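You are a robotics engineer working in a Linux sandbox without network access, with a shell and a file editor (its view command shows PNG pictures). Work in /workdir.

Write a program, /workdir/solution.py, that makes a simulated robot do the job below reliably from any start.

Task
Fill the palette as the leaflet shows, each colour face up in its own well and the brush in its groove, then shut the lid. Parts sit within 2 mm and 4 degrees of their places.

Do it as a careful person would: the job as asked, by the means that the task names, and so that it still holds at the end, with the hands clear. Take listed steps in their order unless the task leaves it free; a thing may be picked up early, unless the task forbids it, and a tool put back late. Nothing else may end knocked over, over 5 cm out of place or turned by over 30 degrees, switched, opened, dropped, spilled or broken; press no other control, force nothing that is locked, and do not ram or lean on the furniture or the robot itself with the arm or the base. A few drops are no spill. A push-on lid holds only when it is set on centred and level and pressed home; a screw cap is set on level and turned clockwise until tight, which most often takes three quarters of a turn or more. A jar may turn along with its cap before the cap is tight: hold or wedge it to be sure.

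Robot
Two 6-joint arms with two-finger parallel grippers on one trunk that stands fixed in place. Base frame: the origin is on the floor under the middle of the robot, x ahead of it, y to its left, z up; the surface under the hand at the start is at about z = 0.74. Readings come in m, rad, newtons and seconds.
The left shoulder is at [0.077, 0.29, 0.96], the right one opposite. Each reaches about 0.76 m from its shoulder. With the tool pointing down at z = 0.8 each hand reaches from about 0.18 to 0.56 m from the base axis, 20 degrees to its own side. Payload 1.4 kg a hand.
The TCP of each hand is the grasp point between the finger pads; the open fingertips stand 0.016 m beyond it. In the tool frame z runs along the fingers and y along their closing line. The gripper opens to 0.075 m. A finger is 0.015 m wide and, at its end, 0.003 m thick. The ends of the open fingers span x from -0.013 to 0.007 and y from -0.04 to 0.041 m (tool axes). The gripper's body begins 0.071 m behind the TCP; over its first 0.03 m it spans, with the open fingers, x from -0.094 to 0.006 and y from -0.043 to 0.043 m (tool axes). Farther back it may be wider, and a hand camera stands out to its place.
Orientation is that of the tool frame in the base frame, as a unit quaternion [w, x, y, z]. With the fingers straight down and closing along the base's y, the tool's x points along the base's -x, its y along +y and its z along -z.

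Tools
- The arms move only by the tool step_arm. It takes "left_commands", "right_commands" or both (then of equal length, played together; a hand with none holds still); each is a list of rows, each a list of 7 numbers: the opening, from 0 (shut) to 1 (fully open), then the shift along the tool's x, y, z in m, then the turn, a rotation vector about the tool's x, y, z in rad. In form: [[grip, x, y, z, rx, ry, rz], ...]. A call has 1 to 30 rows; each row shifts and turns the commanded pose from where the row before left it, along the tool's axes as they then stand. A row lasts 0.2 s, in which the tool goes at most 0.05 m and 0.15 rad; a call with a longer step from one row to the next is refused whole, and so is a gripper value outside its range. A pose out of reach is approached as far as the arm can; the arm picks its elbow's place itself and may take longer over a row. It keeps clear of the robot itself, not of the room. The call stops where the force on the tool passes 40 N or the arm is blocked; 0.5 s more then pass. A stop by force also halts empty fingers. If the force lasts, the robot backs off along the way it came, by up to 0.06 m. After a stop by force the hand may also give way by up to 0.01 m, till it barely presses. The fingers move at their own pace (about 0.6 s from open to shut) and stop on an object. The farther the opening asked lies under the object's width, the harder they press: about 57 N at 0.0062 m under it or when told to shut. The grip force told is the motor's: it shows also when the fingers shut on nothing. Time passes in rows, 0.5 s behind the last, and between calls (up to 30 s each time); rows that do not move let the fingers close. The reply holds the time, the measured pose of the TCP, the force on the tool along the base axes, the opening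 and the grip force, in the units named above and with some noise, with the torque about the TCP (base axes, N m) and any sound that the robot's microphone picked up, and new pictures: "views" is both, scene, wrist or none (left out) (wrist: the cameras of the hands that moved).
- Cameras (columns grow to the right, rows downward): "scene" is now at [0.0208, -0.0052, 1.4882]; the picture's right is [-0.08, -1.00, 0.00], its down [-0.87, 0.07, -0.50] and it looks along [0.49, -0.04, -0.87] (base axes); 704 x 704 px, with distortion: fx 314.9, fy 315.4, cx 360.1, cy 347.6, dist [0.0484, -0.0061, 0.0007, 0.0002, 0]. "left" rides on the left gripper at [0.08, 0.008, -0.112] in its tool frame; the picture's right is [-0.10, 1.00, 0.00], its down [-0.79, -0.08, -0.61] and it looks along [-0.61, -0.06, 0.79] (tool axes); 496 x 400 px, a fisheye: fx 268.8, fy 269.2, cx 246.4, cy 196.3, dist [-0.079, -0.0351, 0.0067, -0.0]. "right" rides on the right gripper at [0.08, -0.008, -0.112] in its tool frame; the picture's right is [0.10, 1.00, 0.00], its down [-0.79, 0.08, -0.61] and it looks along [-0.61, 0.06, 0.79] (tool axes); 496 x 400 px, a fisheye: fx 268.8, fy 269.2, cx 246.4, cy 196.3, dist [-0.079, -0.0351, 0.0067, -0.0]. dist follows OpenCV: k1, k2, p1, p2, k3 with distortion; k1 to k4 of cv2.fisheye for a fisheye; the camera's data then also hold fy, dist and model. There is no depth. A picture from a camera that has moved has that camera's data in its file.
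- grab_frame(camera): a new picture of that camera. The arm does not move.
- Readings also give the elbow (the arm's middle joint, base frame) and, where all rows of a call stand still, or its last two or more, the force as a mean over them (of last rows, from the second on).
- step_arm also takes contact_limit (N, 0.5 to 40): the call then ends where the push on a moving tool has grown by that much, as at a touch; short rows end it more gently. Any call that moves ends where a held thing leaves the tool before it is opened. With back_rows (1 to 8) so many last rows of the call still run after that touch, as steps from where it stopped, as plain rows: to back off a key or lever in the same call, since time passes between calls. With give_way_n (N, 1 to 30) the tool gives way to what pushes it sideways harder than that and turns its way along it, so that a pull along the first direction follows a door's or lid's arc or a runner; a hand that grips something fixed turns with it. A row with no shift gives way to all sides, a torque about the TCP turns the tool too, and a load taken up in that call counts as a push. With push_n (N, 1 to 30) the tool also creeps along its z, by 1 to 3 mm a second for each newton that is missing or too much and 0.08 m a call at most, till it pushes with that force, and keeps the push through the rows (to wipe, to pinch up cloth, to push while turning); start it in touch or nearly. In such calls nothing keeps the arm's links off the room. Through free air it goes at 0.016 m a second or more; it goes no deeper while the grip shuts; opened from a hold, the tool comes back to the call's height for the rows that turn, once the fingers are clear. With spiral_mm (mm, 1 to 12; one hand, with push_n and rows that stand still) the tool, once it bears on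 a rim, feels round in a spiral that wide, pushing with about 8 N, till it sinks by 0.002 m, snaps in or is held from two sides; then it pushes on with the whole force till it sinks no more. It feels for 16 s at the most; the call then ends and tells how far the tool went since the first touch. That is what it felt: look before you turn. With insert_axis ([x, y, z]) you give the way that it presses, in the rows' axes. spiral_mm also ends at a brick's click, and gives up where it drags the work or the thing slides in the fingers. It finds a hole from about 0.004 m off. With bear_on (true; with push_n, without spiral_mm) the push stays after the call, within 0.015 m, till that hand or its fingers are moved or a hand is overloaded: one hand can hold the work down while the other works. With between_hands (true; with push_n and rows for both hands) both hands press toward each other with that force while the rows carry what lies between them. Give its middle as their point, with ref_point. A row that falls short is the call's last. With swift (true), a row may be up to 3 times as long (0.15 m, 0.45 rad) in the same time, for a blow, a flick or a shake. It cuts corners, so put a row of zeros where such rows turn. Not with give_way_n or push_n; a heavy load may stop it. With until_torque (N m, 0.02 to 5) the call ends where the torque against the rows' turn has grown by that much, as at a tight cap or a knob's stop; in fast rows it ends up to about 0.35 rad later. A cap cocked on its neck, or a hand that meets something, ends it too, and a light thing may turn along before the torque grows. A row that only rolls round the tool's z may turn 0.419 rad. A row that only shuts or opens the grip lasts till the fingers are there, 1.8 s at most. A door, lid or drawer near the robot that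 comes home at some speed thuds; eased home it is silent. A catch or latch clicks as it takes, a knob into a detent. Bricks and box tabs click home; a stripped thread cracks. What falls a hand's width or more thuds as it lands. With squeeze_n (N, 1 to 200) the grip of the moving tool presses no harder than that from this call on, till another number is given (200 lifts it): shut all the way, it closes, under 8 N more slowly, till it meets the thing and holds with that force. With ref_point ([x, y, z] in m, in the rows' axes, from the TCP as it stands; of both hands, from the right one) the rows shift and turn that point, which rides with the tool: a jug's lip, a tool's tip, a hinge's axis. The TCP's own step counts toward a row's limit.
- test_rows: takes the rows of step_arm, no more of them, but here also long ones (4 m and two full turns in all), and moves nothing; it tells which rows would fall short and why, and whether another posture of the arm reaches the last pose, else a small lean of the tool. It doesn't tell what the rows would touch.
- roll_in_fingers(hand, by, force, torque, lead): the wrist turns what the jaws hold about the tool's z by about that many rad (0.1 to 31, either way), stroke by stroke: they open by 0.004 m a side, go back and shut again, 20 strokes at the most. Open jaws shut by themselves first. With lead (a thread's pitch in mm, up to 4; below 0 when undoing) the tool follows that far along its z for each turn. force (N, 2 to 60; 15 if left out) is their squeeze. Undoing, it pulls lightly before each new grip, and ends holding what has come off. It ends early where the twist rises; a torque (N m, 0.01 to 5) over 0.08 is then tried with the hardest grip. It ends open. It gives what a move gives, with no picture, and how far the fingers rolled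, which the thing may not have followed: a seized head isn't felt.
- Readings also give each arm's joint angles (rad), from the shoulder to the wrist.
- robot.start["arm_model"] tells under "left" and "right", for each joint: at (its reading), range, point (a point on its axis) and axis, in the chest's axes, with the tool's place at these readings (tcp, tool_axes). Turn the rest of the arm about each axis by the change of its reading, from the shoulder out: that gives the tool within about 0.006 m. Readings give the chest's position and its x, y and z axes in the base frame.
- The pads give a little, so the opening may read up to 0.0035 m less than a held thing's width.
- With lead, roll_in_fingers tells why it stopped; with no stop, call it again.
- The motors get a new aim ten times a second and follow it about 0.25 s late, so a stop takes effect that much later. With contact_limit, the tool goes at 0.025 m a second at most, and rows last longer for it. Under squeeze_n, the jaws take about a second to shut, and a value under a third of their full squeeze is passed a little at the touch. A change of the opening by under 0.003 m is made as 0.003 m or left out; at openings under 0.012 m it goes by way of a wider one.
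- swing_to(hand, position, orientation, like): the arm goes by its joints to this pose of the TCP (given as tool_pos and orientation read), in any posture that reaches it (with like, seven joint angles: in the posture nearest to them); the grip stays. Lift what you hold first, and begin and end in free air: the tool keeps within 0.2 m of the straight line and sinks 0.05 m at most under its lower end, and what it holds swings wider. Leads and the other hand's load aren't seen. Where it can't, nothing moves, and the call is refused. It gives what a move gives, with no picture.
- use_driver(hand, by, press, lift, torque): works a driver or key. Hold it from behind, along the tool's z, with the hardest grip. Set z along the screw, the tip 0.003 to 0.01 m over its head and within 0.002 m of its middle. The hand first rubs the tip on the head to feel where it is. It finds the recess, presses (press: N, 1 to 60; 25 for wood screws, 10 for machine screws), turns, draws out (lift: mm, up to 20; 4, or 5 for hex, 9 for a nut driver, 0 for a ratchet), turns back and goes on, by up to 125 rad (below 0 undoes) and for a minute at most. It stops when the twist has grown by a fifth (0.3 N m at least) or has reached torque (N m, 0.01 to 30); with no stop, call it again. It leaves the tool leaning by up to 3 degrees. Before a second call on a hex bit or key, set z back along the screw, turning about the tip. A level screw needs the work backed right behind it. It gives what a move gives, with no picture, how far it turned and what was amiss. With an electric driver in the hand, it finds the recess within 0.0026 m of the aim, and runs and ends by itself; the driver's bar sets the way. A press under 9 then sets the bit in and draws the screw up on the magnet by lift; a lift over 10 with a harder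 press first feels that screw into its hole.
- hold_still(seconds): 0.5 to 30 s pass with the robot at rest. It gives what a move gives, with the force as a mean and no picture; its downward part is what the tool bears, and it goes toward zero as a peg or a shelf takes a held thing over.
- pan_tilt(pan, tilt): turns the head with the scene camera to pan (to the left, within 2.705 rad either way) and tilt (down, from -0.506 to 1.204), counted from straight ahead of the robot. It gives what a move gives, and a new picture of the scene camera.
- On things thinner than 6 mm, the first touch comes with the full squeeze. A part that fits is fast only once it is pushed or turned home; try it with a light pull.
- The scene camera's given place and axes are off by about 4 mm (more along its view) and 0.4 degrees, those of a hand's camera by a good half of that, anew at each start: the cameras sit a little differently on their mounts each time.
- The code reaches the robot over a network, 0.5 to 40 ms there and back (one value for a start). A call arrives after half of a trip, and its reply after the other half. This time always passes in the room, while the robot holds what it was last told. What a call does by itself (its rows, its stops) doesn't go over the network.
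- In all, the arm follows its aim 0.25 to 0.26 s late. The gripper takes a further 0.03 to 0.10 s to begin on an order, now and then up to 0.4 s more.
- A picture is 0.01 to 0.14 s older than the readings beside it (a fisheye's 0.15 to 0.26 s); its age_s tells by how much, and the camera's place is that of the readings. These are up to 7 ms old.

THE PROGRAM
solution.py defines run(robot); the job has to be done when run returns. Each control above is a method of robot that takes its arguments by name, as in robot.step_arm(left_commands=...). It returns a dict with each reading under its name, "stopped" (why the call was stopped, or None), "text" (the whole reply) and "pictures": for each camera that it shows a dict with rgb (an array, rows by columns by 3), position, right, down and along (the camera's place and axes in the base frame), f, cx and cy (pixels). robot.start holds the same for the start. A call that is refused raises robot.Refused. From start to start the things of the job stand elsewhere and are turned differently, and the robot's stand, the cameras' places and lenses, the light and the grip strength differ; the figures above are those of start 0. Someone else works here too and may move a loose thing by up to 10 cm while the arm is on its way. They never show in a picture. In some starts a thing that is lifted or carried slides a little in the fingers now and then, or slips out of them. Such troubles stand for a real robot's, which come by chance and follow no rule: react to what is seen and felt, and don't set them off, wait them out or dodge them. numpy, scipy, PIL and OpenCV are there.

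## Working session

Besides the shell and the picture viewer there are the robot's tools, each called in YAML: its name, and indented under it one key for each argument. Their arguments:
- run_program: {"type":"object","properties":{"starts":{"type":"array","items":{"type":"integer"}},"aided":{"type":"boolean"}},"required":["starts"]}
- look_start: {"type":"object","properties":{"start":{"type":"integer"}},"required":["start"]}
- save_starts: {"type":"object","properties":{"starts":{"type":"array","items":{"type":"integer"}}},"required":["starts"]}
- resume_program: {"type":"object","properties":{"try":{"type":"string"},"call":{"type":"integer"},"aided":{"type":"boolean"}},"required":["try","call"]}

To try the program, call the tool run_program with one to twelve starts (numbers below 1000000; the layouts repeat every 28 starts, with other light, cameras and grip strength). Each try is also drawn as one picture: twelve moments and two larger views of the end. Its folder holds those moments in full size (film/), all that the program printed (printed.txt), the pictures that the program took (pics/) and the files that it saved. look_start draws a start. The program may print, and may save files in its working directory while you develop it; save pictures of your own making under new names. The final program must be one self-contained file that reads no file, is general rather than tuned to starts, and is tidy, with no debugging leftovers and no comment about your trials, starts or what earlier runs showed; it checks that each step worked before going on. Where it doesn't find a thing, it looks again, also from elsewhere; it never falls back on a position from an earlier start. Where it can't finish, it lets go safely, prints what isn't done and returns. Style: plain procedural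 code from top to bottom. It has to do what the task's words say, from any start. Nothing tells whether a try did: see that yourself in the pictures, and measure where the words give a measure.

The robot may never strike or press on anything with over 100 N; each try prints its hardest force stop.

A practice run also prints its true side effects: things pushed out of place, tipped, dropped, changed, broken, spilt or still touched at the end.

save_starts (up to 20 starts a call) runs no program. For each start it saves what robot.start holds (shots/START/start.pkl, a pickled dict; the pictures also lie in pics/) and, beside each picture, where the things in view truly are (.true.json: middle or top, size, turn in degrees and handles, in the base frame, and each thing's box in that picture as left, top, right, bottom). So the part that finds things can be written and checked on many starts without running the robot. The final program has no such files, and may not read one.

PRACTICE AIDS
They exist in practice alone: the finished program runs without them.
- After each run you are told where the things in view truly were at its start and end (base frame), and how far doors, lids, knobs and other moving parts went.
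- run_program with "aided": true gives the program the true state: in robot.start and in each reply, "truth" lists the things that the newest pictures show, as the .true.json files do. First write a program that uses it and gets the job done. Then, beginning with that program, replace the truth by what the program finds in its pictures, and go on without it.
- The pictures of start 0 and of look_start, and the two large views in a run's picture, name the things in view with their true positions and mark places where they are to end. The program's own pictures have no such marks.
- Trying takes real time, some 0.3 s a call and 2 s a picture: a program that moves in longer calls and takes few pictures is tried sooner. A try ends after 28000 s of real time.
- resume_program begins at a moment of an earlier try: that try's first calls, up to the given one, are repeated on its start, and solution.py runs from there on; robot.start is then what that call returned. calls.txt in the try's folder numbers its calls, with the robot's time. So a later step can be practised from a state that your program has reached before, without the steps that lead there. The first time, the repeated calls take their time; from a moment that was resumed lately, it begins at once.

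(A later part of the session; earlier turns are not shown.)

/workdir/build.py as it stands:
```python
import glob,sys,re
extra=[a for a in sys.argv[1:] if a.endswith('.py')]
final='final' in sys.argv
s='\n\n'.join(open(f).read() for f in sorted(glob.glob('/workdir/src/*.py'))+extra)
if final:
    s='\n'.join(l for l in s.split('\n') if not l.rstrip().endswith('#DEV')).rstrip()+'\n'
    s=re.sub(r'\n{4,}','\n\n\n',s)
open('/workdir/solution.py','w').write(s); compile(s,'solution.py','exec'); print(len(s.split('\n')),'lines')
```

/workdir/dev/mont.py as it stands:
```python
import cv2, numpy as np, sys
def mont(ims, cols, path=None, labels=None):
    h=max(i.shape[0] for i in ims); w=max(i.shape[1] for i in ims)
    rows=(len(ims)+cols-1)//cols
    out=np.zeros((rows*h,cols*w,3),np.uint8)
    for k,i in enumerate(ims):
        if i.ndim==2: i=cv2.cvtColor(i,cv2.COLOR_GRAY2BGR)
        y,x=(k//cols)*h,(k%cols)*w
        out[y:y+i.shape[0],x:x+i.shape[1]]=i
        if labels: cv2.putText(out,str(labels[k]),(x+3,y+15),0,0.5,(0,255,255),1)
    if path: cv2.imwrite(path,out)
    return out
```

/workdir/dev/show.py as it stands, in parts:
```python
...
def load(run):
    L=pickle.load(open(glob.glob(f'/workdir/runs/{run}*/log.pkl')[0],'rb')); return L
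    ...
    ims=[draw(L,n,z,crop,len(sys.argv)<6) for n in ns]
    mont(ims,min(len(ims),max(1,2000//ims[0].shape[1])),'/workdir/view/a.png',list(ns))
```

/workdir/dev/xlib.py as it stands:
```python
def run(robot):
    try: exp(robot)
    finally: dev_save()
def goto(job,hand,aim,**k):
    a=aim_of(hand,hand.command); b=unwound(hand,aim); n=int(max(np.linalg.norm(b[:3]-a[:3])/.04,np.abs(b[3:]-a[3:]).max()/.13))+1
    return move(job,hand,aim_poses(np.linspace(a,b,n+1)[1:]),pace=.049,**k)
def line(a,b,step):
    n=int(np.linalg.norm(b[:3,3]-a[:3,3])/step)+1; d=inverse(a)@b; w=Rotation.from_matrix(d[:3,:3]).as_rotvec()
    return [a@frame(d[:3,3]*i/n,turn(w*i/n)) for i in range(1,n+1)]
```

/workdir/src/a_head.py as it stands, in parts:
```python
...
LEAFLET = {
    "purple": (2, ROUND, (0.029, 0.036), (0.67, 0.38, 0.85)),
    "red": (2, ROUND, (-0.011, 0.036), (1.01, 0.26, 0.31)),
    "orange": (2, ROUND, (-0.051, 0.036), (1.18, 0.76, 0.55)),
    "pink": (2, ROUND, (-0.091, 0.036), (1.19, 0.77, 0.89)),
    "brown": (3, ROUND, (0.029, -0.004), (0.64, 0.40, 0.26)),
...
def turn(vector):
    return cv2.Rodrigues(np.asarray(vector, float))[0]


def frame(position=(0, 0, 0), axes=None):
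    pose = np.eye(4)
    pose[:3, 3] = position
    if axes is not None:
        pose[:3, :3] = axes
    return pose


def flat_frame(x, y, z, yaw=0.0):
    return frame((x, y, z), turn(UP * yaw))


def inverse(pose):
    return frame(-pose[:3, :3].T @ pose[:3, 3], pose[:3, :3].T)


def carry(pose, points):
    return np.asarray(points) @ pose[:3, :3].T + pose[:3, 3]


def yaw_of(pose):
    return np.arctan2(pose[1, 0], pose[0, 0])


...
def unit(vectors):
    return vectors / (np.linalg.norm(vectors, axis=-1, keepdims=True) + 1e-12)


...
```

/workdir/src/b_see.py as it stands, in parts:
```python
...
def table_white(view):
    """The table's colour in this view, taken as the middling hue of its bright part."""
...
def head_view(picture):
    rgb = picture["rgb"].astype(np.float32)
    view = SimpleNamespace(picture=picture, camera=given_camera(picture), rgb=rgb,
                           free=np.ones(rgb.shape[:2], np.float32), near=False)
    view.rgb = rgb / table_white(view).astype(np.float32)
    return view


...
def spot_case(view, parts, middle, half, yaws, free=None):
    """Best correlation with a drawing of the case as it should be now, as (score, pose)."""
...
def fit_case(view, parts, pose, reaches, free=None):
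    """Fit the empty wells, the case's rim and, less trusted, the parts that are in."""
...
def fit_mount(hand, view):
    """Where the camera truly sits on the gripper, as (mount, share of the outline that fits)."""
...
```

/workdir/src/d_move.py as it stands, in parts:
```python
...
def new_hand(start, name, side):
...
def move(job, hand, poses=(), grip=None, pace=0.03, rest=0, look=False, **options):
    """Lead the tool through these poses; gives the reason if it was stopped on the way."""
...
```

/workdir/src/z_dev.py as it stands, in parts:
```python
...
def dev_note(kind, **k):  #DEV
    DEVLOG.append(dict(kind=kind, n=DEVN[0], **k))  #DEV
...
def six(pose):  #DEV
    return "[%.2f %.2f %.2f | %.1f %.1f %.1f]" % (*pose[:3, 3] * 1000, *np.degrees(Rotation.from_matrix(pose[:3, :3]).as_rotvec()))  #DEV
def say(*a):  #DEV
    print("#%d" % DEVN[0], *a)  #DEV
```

```bash
cd /workdir && cut -c1-230 runs/010_start1/printed.txt | head -48
```

```text
#2 mount [1.69 -2.22 -1.07 | 0.0 -0.0 -0.0] 0.8867924528301887
#3 teal spot 0.91 1.00 [-3.43 -4.27 -7.38 | 1.1 2.1 -0.0]
#4 z 0.012 off [-3.30 5.02 12.24 | -1.2 -0.3 -0.1] 0.98
#5 z 0.004 off [-2.89 -0.17 3.16 | 0.2 1.0 -0.3] 0.97
#6 z 0 off [2.72 -0.84 0.35 | -0.1 -1.0 0.0] 1.00
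#7 shut 0.0302 [-2.34 -0.11 -0.51 | -0.5 0.8 -0.2] 0.98
#9 hover [-4.80 -5.46 18.73 | 0.7 -1.0 -0.5] tips [14.  14.4] hand [-3.93 -0.16 0.57 | -0.0 0.4 -0.2] F [-2.1  0.6  0.5] case [466.1 -12.1]
#12 S down [1.98 -0.18 3.70 | -0.3 3.1 -0.2] tips [2.2 1.7] hand [-0.39 -0.53 -2.23 | 0.6 3.7 -0.2] F [ 0.6 -1.3  1.7] case [465.9 -13.1]
     None ['time_s: 59.6', 'the left tool went since the first touch: [0.0003, 0.0, -0.0001]']
#13 S end  [11.68 -1.16 -0.95 | -1.7 4.2 1.2] tips [ 0.8 -0.2] hand [4.25 -0.81 -5.98 | 0.1 10.4 -0.2] F [2.2 0.3 6.5] case [463.5 -15.8]
#17 S down [-0.14 0.79 8.36 | 1.9 0.4 -0.1] tips [4.7 4.6] hand [-3.97 -0.04 -0.06 | 2.0 7.3 -0.3] F [-1.   0.5  0.2] case [466.7 -12.6]
     stopped in row 3 (left hand): the held thing left the tool; the commanded pose is now the measured one ['time_s: 88.9', 'the left tool went since the first touch: [0.0072, -0.0015, 0.0]', 'stopped in row 3 (left hand): the he
#18 S end  [13.53 -1.36 4.91 | 0.8 -5.7 0.2] tips [1.5 1.4] hand [-3.97 -0.04 -0.06 | 2.0 7.3 -0.3] F [0.4 0.2 0.5] case [464.7 -15.2]
#22 S down [8.88 1.20 2.17 | -0.5 -0.3 0.0] tips [2.5 2.4] hand [0.07 -2.98 -4.66 | 1.6 7.1 -0.3] F [-6.2  3.4  2.6] case [464.8 -13.5]
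     None ['time_s: 115.1', 'the left tool went since the first touch: [0.0004, 0.0001, -0.0006]']
#23 S end  [8.09 -0.70 -0.73 | -1.2 -0.0 -0.7] tips [2.4 2.2] hand [-3.85 -3.78 -7.05 | 3.7 14.2 -0.3] F [-2.9  0.6  7.2] case [465.1 -13.5]
#27 S down [13.31 -6.17 0.80 | 0.6 -1.1 -0.1] tips [12.5 12.4] hand [15.17 -14.67 -21.70 | 5.4 13.0 -0.6] F [ 1.9 -1.3  0.1] case [465.4 -14.4]
     None ['time_s: 143.4', 'the left tool went since the first touch: [-0.0002, 0.0001, -0.0016]']
#28 S end  [9.62 -7.76 -8.36 | -4.0 -13.7 1.1] tips [-2.8 -3.1] hand [6.81 -11.09 -17.21 | 6.4 13.5 -0.6] F [ 0.  -0.4  7.9] case [471.8 -14.7]
#32 S down [6.72 6.48 8.77 | 0.2 -1.4 0.1] tips [18.  17.8] hand [12.81 -23.92 -18.61 | 5.7 9.5 -0.7] F [ 1.   0.  -1.9] case [463.7 -15.1]
     None ['time_s: 172.4', 'the left tool went since the first touch: [0.0003, 0.0, -0.0008]']
#33 S end  [9.00 -0.55 -6.65 | -2.6 -9.7 -0.7] tips [-4.5 -4.8] hand [13.12 -28.67 -15.95 | 5.7 9.5 -0.7] F [ 2.6 -1.3  5.5] case [465.4 -15.1]
#37 T down [5.03 -1.82 0.89 | -0.0 -0.2 0.1] tips [12.7 12.5] hand [26.30 -38.90 -30.00 | 6.5 17.3 -0.4] F [ 1.4 -0.7 -0.3] case [463.5 -15. ]
#38 T end  [4.26 -1.54 1.27 | -0.0 -0.1 -0.1] tips [10.5 10.3] hand [30.44 -39.64 -28.77 | 6.5 17.5 -0.4] F [ 0.8 -0.1 -0.4] case [463.6 -15.2]
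#42 T down [4.88 -1.22 1.52 | 0.2 -0.7 -0.2] tips [9.8 9.6] hand [33.82 -34.35 -31.29 | 5.7 21.6 -0.0] F [0.3 0.5 0.5] case [464.2 -15.2]
#43 T end  [0.71 -1.97 -1.82 | 0.3 -0.4 -0.4] tips [6.8 6.6] hand [33.82 -34.35 -31.29 | 5.7 21.6 -0.0] F [0.3 0.6 0.2] case [464.1 -15. ]
#47 T down [1.60 -1.59 6.94 | -0.6 -5.1 -0.2] tips [13.7 13.6] hand [30.86 -37.11 -33.23 | 2.4 25.4 0.8] F [ 0.  -0.1  0.9] case [466.  -13.4]
#48 T end  [-9.15 2.59 3.86 | 0.3 -0.1 -0.2] tips [10.4 10.3] hand [24.30 -34.71 -29.03 | 3.3 30.4 0.7] F [ 0.4 -0.2  0.9] case [465.  -14.5]
#52 T down [-13.67 5.27 4.64 | 0.1 -3.3 -4.4] tips [7.7 7.7] hand [3.22 -27.01 -12.00 | 0.8 33.9 1.4] F [-6.3  2.7 13.7] case [482.3 -22.7]
#53 T end  [-55.42 17.28 8.81 | -3.8 -2.6 -10.2] tips [11.5 11.5] hand [-15.50 -26.09 2.47 | -2.9 33.4 2.5] F [-4.   2.5 16.4] case [504.4 -29.3]
#57 T down [2.81 2.66 10.52 | -0.3 -5.5 -0.1] tips [18.5 18.7] hand [-21.14 -21.75 5.20 | -6.2 35.9 3.4] F [-0.7  1.8  0. ] case [465.8 -15.7]
#58 T end  [1.81 2.95 5.61 | -0.4 -2.9 -0.2] tips [15.1 15.4] hand [-20.96 -22.09 2.96 | -6.5 38.4 3.3] F [ 0.3 -0.3  0.6] case [464.9 -15.4]
#61 last [0.23 0.21 7.25 | 0.2 0.5 0.3] tips [16.7 17. ] hand [-26.33 -21.77 8.08 | -7.0 41.7 3.3] F [0.3 0.7 1.2] case [465.7 -15.5]
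#64 mount [-0.19 0.12 8.53 | -0.0 0.0 0.0] 0.9339622641509434
#65 yellow spot 0.97 1.00 [10.31 -1.05 0.76 | 0.5 -1.0 0.9]
#66 z 0.012 off [-0.56 2.86 13.75 | -0.1 0.2 0.1] 1.00
#67 z 0.004 off [0.34 0.91 4.55 | -0.2 0.1 0.2] 1.00
#68 z 0 off [0.67 -1.77 -2.11 | -0.3 -0.4 -0.0] 1.00
#69 shut 0.047 [0.09 1.07 3.19 | 0.2 -0.3 -0.6] 1.0
#71 hover [-1.34 2.48 18.51 | 0.1 0.4 0.6] tips [11.7 11.3] hand [-0.15 1.01 3.17 | 0.6 0.6 0.7] F [-1.8 -0.5  0.4] case [460.1 -10.6]
#74 S down [-0.64 -2.84 6.80 | 0.4 0.7 0.1] tips [ 0.7 -0.4] hand [-0.28 1.40 2.86 | 0.1 1.7 2.0] F [-1.5 -0.3  0.6] case [459.  -10.5]
     None ['time_s: 288.0', 'the right tool went since the first touch: [-0.0002, -0.0001, -0.0009]']
#75 S end  [-0.54 -2.91 7.37 | -0.9 -1.6 -0.2] tips [-0.4 -1.9] hand [-0.14 0.19 4.51 | -3.2 1.0 2.0] F [-1.7 -1.7  6.1] case [456.5  -8.6]
#79 S down [1.00 0.01 9.25 | -0.1 -0.1 -0.1] tips [ 0.9 -0.3] hand [-0.02 -0.44 5.00 | -3.6 1.3 2.5] F [ 0.5 -0.7  4.4] case [458.2  -9.6]
     None ['time_s: 313.8', 'the right tool went since the first touch: [0.0011, 0.0003, -0.0006]']
#80 S end  [2.35 0.27 8.94 | 0.7 -3.8 -0.2] tips [-0.3 -0.4] hand [0.13 -0.94 5.34 | -3.5 1.1 2.0] F [-0.2 -1.   6. ] case [456.9  -9.3]
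#84 S down [0.66 1.89 9.27 | -0.6 -0.4 -0.5] tips [ 1.  -0.3] hand [-0.03 -0.40 4.94 | -3.6 1.0 2.1] F [-0.6 -0.2  0.6] case [458.6  -9.8]
     None ['time_s: 339.1', 'the right tool went since the first touch: [0.0005, 0.0011, -0.0007]']
```

```bash
cd /workdir
cat > dev/x5.py <<'EOF'
J=[0,1,3,4,5,6]
class Arm:
    def __init__(s,start,h):
        m=start['arm_model'][h]; c=np.array(start['chest position'])
        s.at=np.array(m['at'])[J]; s.pt=np.array(m['point'])[J]+c
        s.ax=unit(np.array(m['axis'])[J]); u,_,v=np.linalg.svd(np.array(m['tool_axes']).T); s.T=frame(np.array(m['tcp'])+c,u@v)
    def fk(s,q,jac=False):
        T=np.eye(4); A=[];P=[]
        for i in range(6):
            A.append(T[:3,:3]@s.ax[i]); P.append(carry(T,s.pt[i])); Ri=turn(s.ax[i]*(q[i]-s.at[i])); T=T@frame(s.pt[i]-Ri@s.pt[i],Ri)
        T=T@s.T
        if not jac: return T
        A=np.array(A);P=np.array(P); return T,np.vstack([np.cross(A,T[:3,3]-P).T,A.T])
    def ik(s,G):
        q=s.at.copy()
        for _ in range(40):
            T,Jm=s.fk(q,True); e=np.r_[G[:3,3]-T[:3,3],Rotation.from_matrix(G[:3,:3]@T[:3,:3].T).as_rotvec()]
            if abs(e).max()<1e-7: break
            dq=np.linalg.solve(Jm.T@Jm+1e-7*np.eye(6),Jm.T@e); q=q+dq*min(1,.4/abs(dq).max())
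        return q
def exp(robot):
    job=SimpleNamespace(robot=robot); L=new_hand(robot.start,'left',1); R=new_hand(robot.start,'right',-1)
    P={n:SimpleNamespace(name=n,step=v[0],shape=v[1],well=v[2],colour=v[3],placed=False) for n,v in LEAFLET.items()}; parts=list(P.values())
    for h in (L,R): goto(job,h,[.25,.45*h.side,.93,.5*h.side,0,0])
    v=head_view(robot.pan_tilt(pan=0.,tilt=1.0)['pictures']['scene'])
    sc,pose=spot_case(v,parts,(.45,0,.751),(.25,.4),np.radians(np.arange(0,360,5))); case,sh=fit_case(v,parts,pose,(3,2,1.5)); case=flat_frame(*case[:2,3],.751,yaw_of(case))
    for h,lean in((L,.4),(R,.15)):
        A=Arm(robot.start,h.name)
        goto(job,h,[.40,.0,.95,-.6*h.side,.1,0],look=True); h.white=table_white(h.view).astype(np.float32)
        goto(job,h,[.33,-.08,.84,-.6*h.side,.0,0],look=True,grip=.075); h.mount,sh=fit_mount(h,h.view)
        goto(job,h,[*carry(case,[0,-.045,.06]),-.2*h.side,lean,0],look=True,grip=.03)
        sc,C=spot_case(h.view,parts,case[:3,3],(.03,.03),yaw_of(case)+np.radians(np.arange(-6,7,3))); C,sh=fit_case(h.view,parts,C,(10,6,3,2,1.5)); C0=C
        q0=A.ik(h.command); out=[]
        amp=np.array([.010,.016,.014,.016,.018,.018]); wave=np.r_[np.arange(0,8),np.arange(8,-8,-1),np.arange(-8,9),4,0,-8,8,0,-4,-8,0,8]/8
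        for w in wave:
            q=q0+amp*w*[1,-1,1,1,1,1]
            move(job,h,[A.fk(q)],look=True); C,sh=fit_case(h.view,parts,C,(6,3,1.5,1.5))
            out.append([A.ik(h.command)-q0,A.ik(h.view.tool)-q0,A.ik(C0@inverse(C)@h.view.tool)-q0])
        dev_note('ident',data=np.array(out),hand=h.name); say(h.name,sh)
        goto(job,h,[.3,.1*h.side,.88,0,0,0]); goto(job,h,[.25,.45*h.side,.93,.5*h.side,0,0])
EOF
python build.py dev/xlib.py dev/x5.py
```

```text
708 lines
```

run_program:
  starts: [1,7]
  aided: true

```text
start 1: the program ran to its end; ended at 154 s after 113 calls; force stops 0; side effects: none; picture: runs/011_start1/film.png
truly, at the start (base frame, m): palette case middle [0.466, -0.015, 0.745], turned -85.0 degrees; round colour pan middle [0.418, 0.297, 0.748], turned -88.0 degrees; round colour pan middle [0.497, -0.292, 0.748], turned -90.0 degrees; round colour pan middle [0.488, 0.231, 0.748], turned -88.0 degrees; round colour pan middle [0.423, 0.161, 0.748], turned -88.0 degrees; round colour pan middle [0.42, 0.229, 0.748], turned -88.0 degrees; round colour pan middle [0.486, 0.299, 0.748], turned -88.0 degrees; round colour pan middle [0.497, -0.225, 0.748], turned -90.0 degrees; round colour pan middle [0.491, 0.163, 0.748], turned -88.0 degrees; oblong powder pan middle [0.428, -0.395, 0.748], turned -90.0 degrees; oblong powder pan middle [0.497, -0.38, 0.748], turned -90.0 degrees; double-ended brush middle [0.427, -0.267, 0.756], turned -90.0 degrees; pressed pan tray middle [0.454, 0.23, 0.745], turned -88.0 degrees; palette lid middle [0.557, -0.007, 0.81], turned to 108.4 degrees (shut 0.0, open 108.0); pan and brush tray middle [0.463, -0.31, 0.748], turned -90.0 degrees; face cloth middle [0.496,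 0.466, 0.758], its own corners [[0.594, 0.554, 0.756], [0.405, 0.555, 0.747], [0.396, 0.403, 0.747], [0.594, 0.376, 0.751]], 39% lying open
truly, at the end (base frame, m): palette case middle [0.466, -0.015, 0.745], turned -85.0 degrees; round colour pan middle [0.418, 0.297, 0.748], turned -88.0 degrees; round colour pan middle [0.497, -0.292, 0.748], turned -90.0 degrees; round colour pan middle [0.488, 0.231, 0.748], turned -88.0 degrees; round colour pan middle [0.423, 0.161, 0.748], turned -88.0 degrees; round colour pan middle [0.42, 0.229, 0.748], turned -88.0 degrees; round colour pan middle [0.486, 0.299, 0.748], turned -88.0 degrees; round colour pan middle [0.497, -0.225, 0.748], turned -90.0 degrees; round colour pan middle [0.491, 0.163, 0.748], turned -88.0 degrees; oblong powder pan middle [0.428, -0.395, 0.748], turned -90.0 degrees; oblong powder pan middle [0.497, -0.38, 0.748], turned -90.0 degrees; double-ended brush middle [0.427, -0.267, 0.756], turned -90.0 degrees; face cloth middle [0.496, 0.466, 0.758], its own corners [[0.594, 0.554, 0.756], [0.405, 0.555, 0.747], [0.396, 0.403, 0.747], [0.594, 0.376, 0.751]], 39% lying open; face cloth tray middle [0.495, 0.465, 0.76], turned -90.0 degrees; pan and brush tray middle [0.463, -0.31, 0.748], turned -90.0 degrees; pressed pan tray middle [0.454, 0.23, 0.745], turned -88.0 degrees
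truly, parts that move: palette lid turns from 0 (shut) to 108 (open) degrees: 108.4 at the start, 108.4 to 108.4 on the way, 108.4 at the end
#53 left 0.8936170212765957
#106 right 0.8584905660377359

start 7: the program ran to its end; ended at 153 s after 113 calls; force stops 0; side effects: none; picture: runs/011_start7/film.png
truly, at the start (base frame, m): palette case middle [0.482, -0.014, 0.745], turned -85.0 degrees; round colour pan middle [0.418, 0.309, 0.748], turned -86.0 degrees; round colour pan middle [0.492, -0.306, 0.748], turned -85.0 degrees; round colour pan middle [0.491, 0.246, 0.748], turned -86.0 degrees; round colour pan middle [0.428, 0.173, 0.748], turned -86.0 degrees; round colour pan middle [0.423, 0.241, 0.748], turned -86.0 degrees; round colour pan middle [0.486, 0.314, 0.748], turned -86.0 degrees; round colour pan middle [0.45, -0.228, 0.748], turned 96.0 degrees; round colour pan middle [0.496, 0.178, 0.748], turned -86.0 degrees; oblong powder pan middle [0.433, -0.415, 0.748], turned -85.0 degrees; oblong powder pan middle [0.5, -0.393, 0.748], turned -85.0 degrees; double-ended brush middle [0.42, -0.287, 0.756], turned -85.0 degrees; pressed pan tray middle [0.457, 0.244, 0.745], turned -86.0 degrees; palette lid middle [0.572, -0.006, 0.81], turned to 108.4 degrees (shut 0.0, open 108.0); pan and brush tray middle [0.46, -0.327, 0.748], turned -85.0 degrees; face cloth middle [0.496, 0.466, 0.758], its own corners [[0.594, 0.554, 0.756], [0.405, 0.555, 0.747], [0.396, 0.403, 0.747], [0.594, 0.376, 0.751]], 39% lying open
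truly, at the end (base frame, m): palette case middle [0.482, -0.014, 0.745], turned -85.0 degrees; round colour pan middle [0.418, 0.309, 0.748], turned -86.0 degrees; round colour pan middle [0.492, -0.306, 0.748], turned -85.0 degrees; round colour pan middle [0.491, 0.246, 0.748], turned -86.0 degrees; round colour pan middle [0.428, 0.173, 0.748], turned -86.0 degrees; round colour pan middle [0.423, 0.241, 0.748], turned -86.0 degrees; round colour pan middle [0.486, 0.314, 0.748], turned -86.0 degrees; round colour pan middle [0.45, -0.228, 0.748], turned 96.0 degrees; round colour pan middle [0.496, 0.178, 0.748], turned -86.0 degrees; oblong powder pan middle [0.433, -0.415, 0.748], turned -85.0 degrees; oblong powder pan middle [0.5, -0.393, 0.748], turned -85.0 degrees; double-ended brush middle [0.42, -0.287, 0.756], turned -85.0 degrees; face cloth middle [0.496, 0.466, 0.758], its own corners [[0.594, 0.554, 0.756], [0.405, 0.555, 0.747], [0.396, 0.403, 0.747], [0.594, 0.376, 0.751]], 39% lying open; face cloth tray middle [0.495, 0.465, 0.76], turned -90.0 degrees; pan and brush tray middle [0.46, -0.327, 0.748], turned -85.0 degrees; pressed pan tray middle [0.457, 0.244, 0.745], turned -86.0 degrees
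truly, parts that move: palette lid turns from 0 (shut) to 108 (open) degrees: 108.4 at the start, 108.4 to 108.4 on the way, 108.4 at the end
#53 left 0.8802816901408451
#106 right 0.9458955223880597
```

```bash
cd /workdir; cat > dev/a10.py <<'EOF'
from show import *
ims=[]
for run in ('011','012'):
  for e in load(run):
    if e['kind']=='ident':
        D=e['data']*1000
        for j in range(6):
            im=np.full((300,330,3),255,np.uint8); cv2.line(im,(0,150),(330,150),(200,200,200))
            for k,c in enumerate([(0,0,0),(0,0,255),(0,160,0)]):
                pts=np.c_[np.arange(len(D))*6.5+3,150-D[:,k,j]*7].astype(np.int32); cv2.polylines(im,[pts],False,c,1,cv2.LINE_AA)
            cv2.putText(im,f"{run} {e['hand']} j{[1,2,3,5,6,7][j]}",(3,290),0,.5,(0,0,0)); ims.append(im)
mont(ims,6,'view/a.png')
EOF
python dev/a10.py
```

```text
Traceback (most recent call last):
  File "/workdir/dev/a10.py", line 4, in <module>
    for e in load(run):
             ~~~~^^^^^
  File "/workdir/dev/show.py", line 8, in load
    L=pickle.load(open(glob.glob(f'/workdir/runs/{run}*/log.pkl')[0],'rb')); return L
                       ~~~~~~~~~~~~~~~~~~~~~~~~~~~~~~~~~~~~~~~~~~^^^
IndexError: list index out of range
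```

View /workdir/view/a.png

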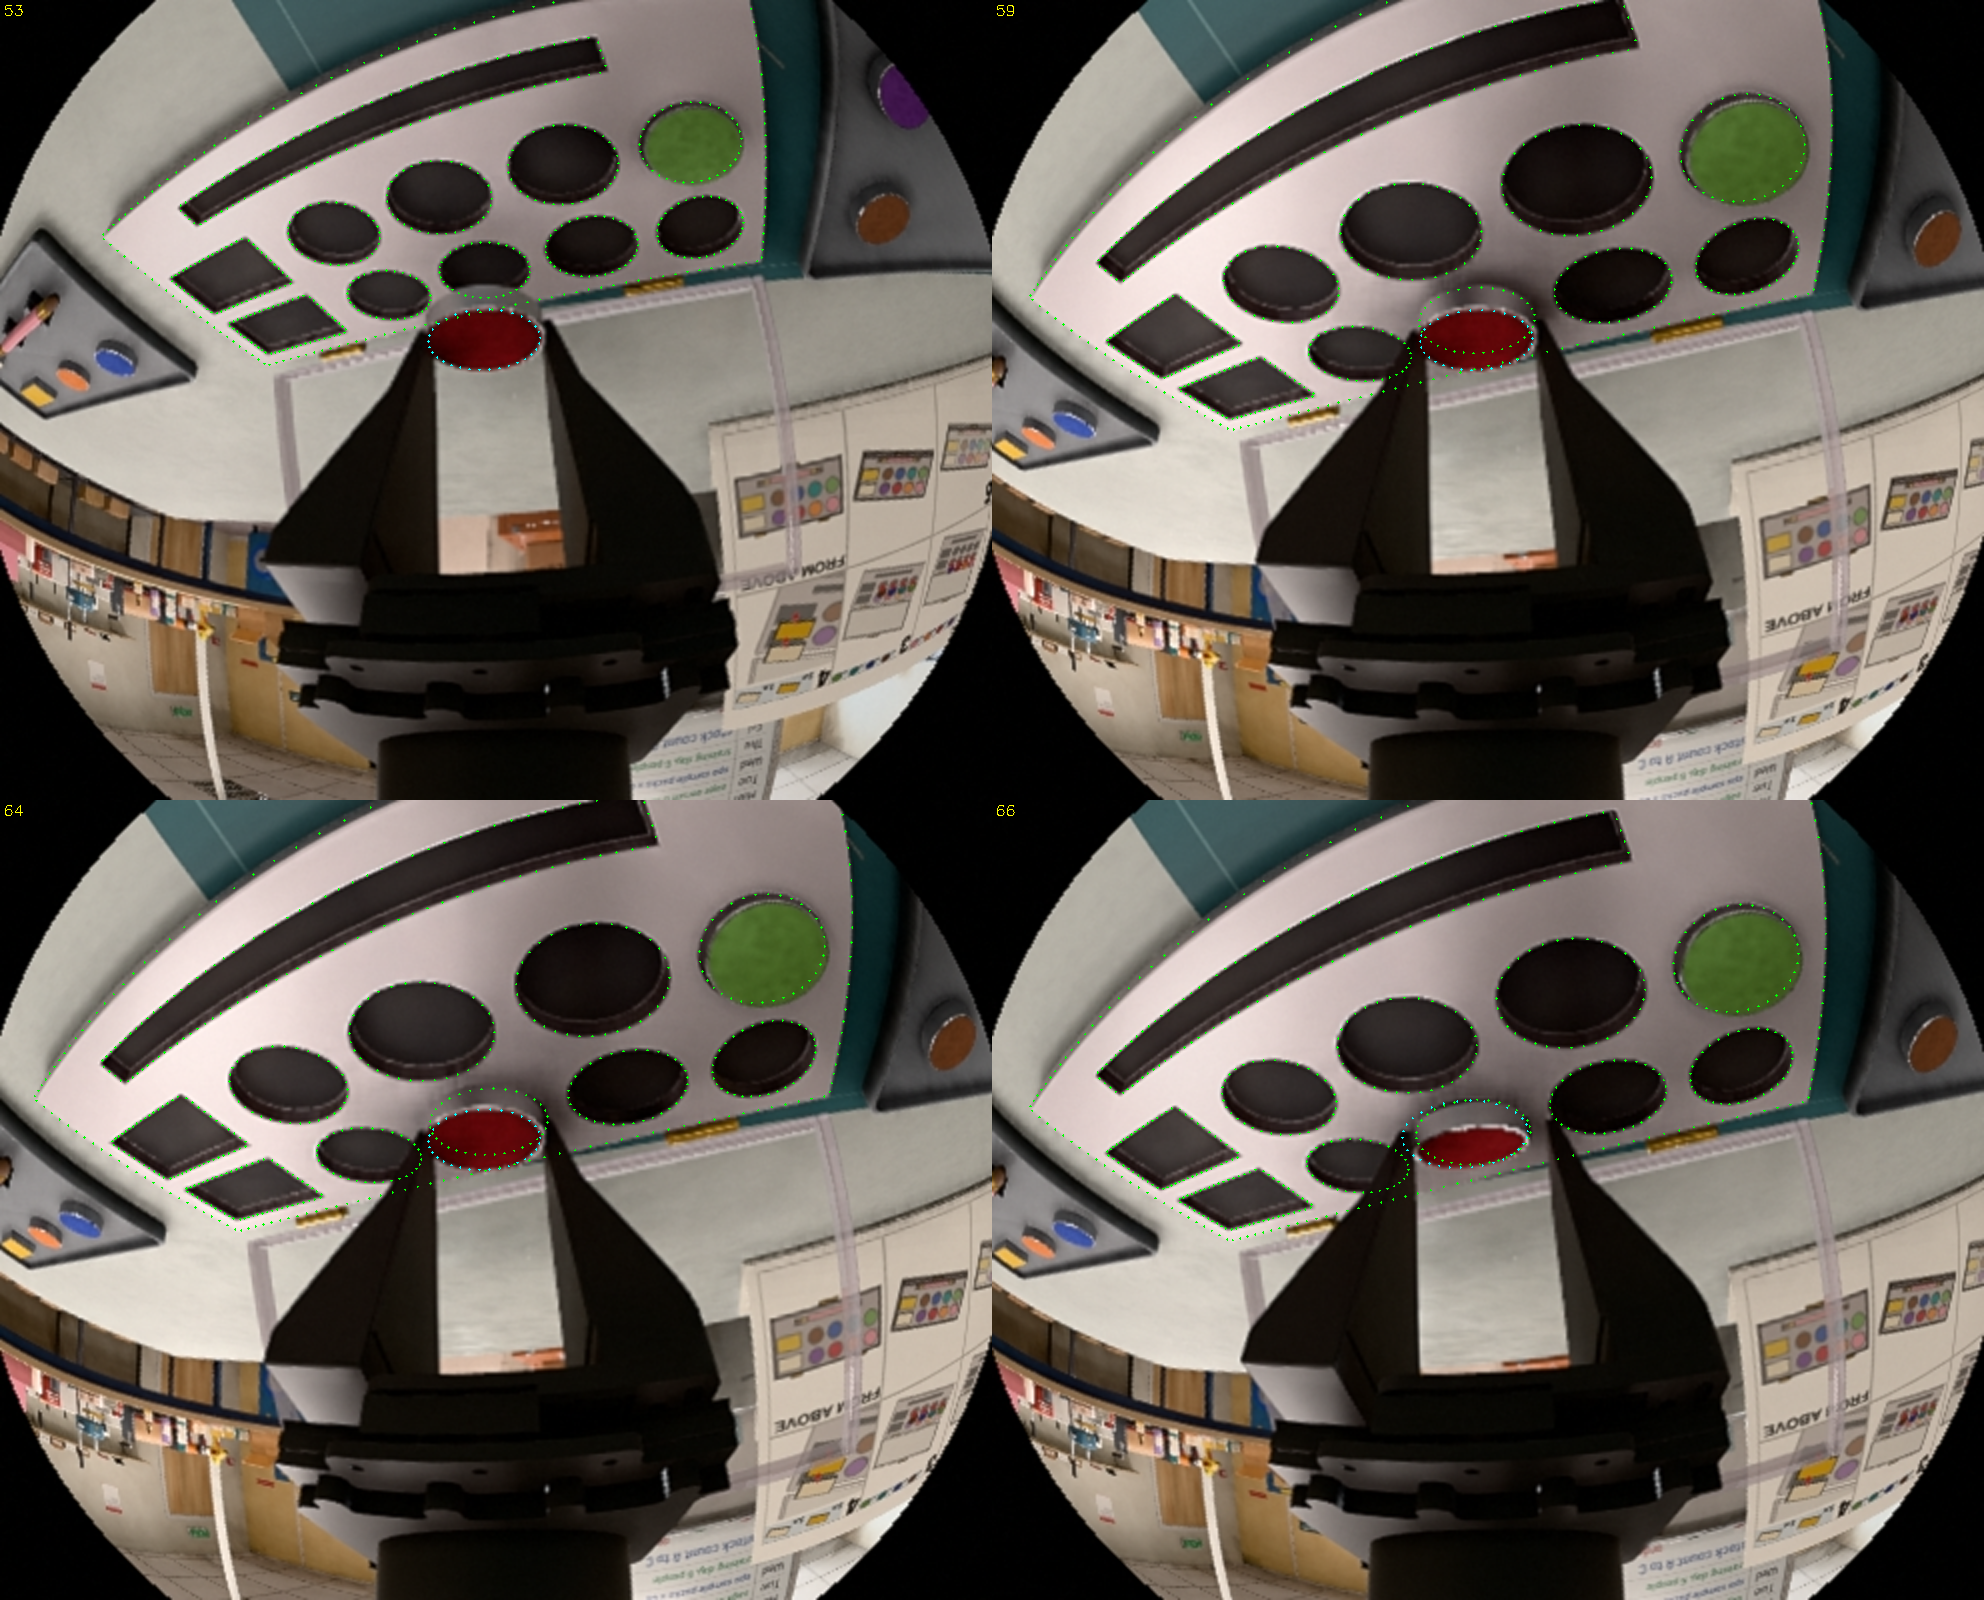

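```bash
cd /workdir && sed -i "s/('011','012')/('011_start1','011_start7')/" dev/a10.py && python dev/a10.py
```

```text
(no output)
```

View /workdir/view/a.png

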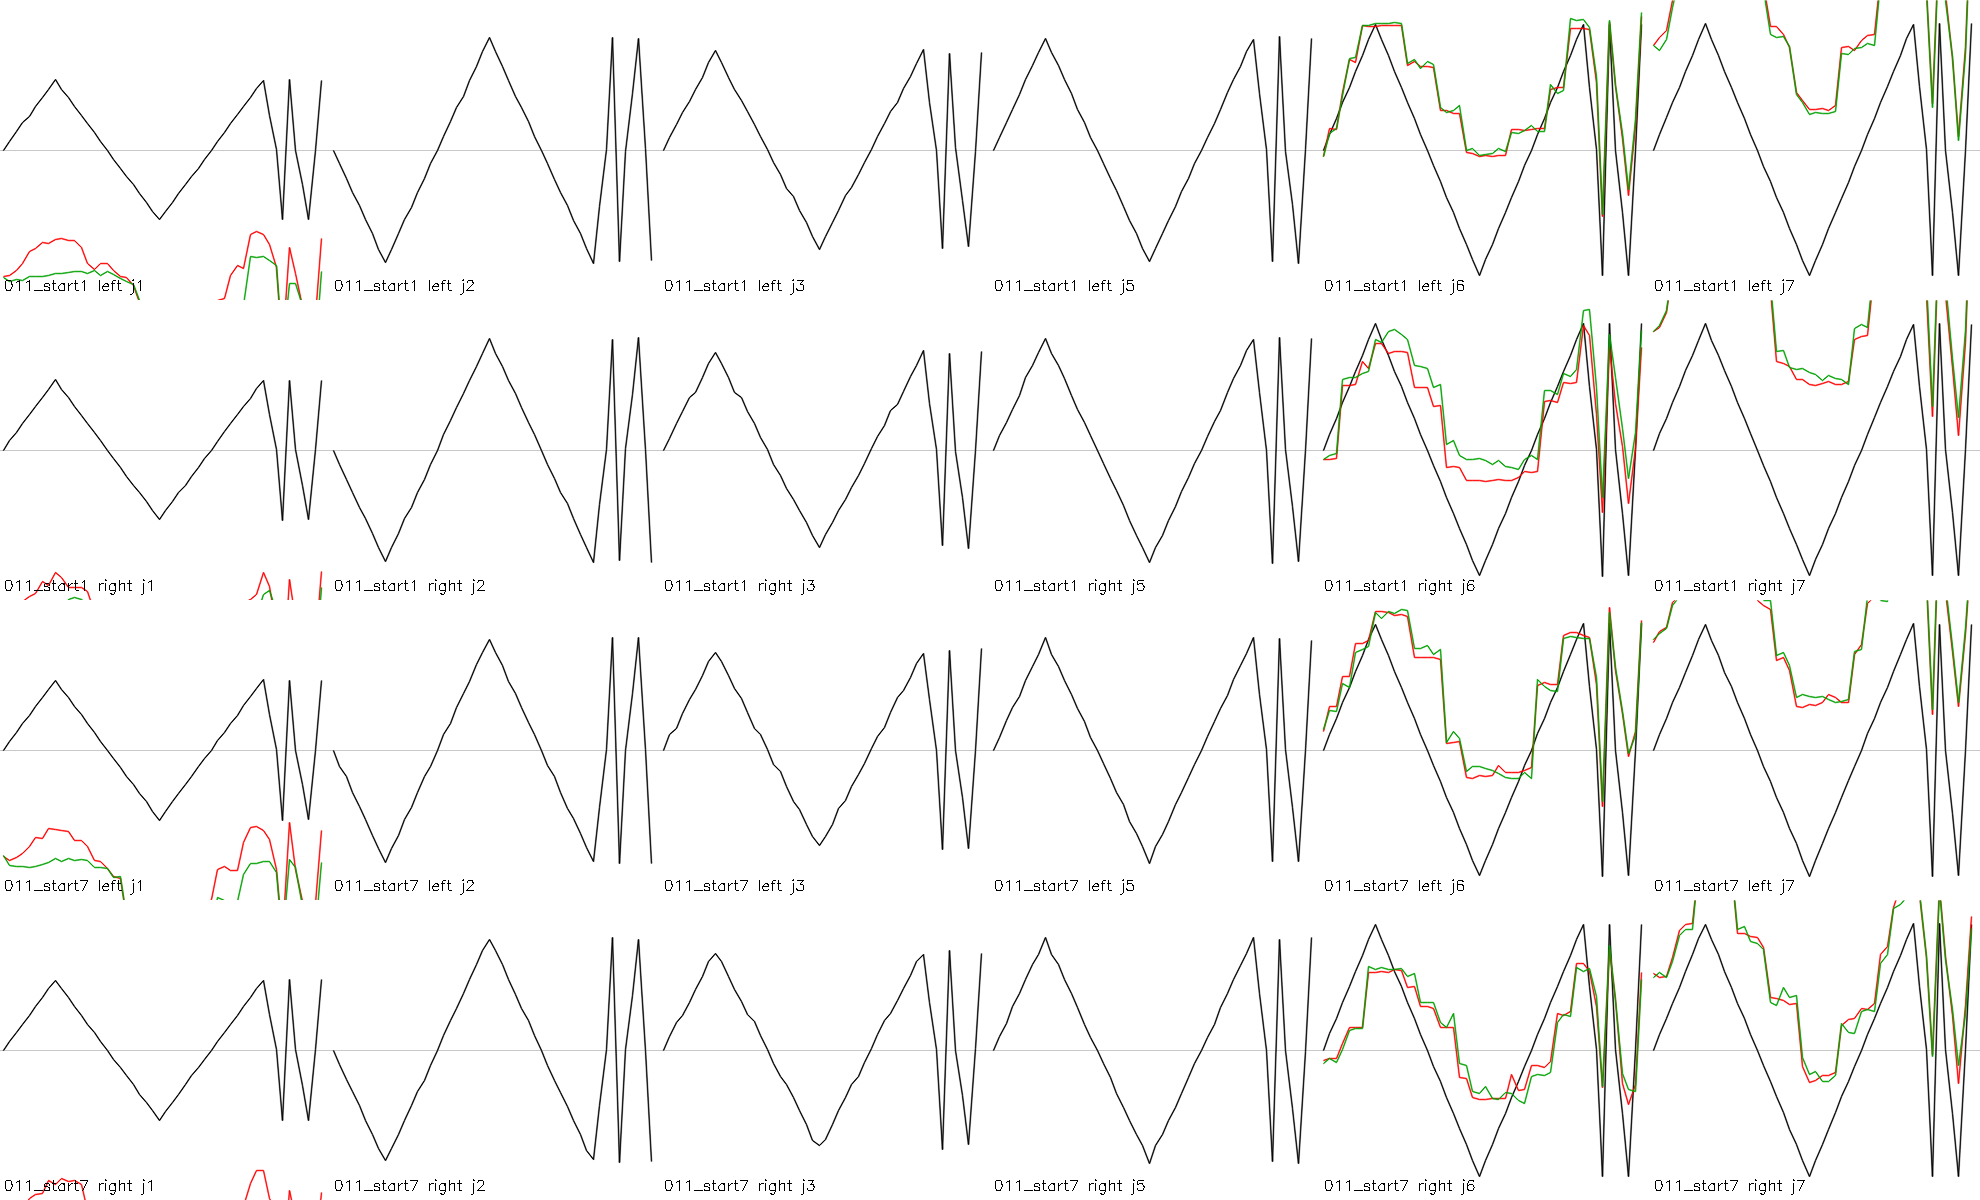

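```bash
cd /workdir && python - <<'EOF'
import sys; sys.path.insert(0,'dev')
from show import *
L=load('011_start1')
for e in [e for e in L if e['kind']=='call'][:7]:
    print(e['hand'],e['t'],six(inverse(frame(e['cmd'][:3,3]))@e['read']@frame(axes=e['cmd'][:3,:3].T)),e['stopped'],[l for l in e['text'].split('\n') if not l.startswith(('left_','right_','chest','head','truth'))])
EOF
sed -i "s/D=e\['data'\]\*1000/D=e['data']*1000; D-=D.mean(0)/" dev/a10.py && python dev/a10.py
```

```text
left 2.4 [-1.49 0.71 0.81 | 0.1 -0.1 0.2] None ['time_s: 2.4', "left joints allow a turn about the tool's z of: [1.92, -2.269]"]
right 4.7 [-1.33 0.40 -1.13 | -0.1 -0.1 0.2] None ['time_s: 4.7', "right joints allow a turn about the tool's z of: [2.269, -1.92]"]
left 12.6 [-6.51 18.29 1.19 | -0.4 -0.2 2.5] None ['time_s: 12.6', 'left hand out of reach, approached as far as the arm can: row 12 (row 12: joint 4 at its end (1 is at the shoulder); short by 0.018 m and 0.035 rad)', "left joints allow a turn about the tool's z of: [2.269, -1.92]"]
left 14.4 [-2.76 15.57 -0.87 | 0.1 -0.1 2.2] None ['time_s: 14.4', "left joints allow a turn about the tool's z of: [2.443, -1.745]"]
left 17.0 [-7.30 16.53 -5.18 | 0.2 0.8 1.8] None ['time_s: 17.0', "left joints allow a turn about the tool's z of: [2.618, -1.571]"]
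left 18.3 [-7.30 16.63 -5.18 | 0.2 0.8 1.8] None ['time_s: 18.3', "left joints allow a turn about the tool's z of: [2.618, -1.571]"]
left 19.6 [-6.75 17.48 -4.29 | 0.2 0.6 1.8] None ['time_s: 19.6', "left joints allow a turn about the tool's z of: [2.618, -1.571]"]
```

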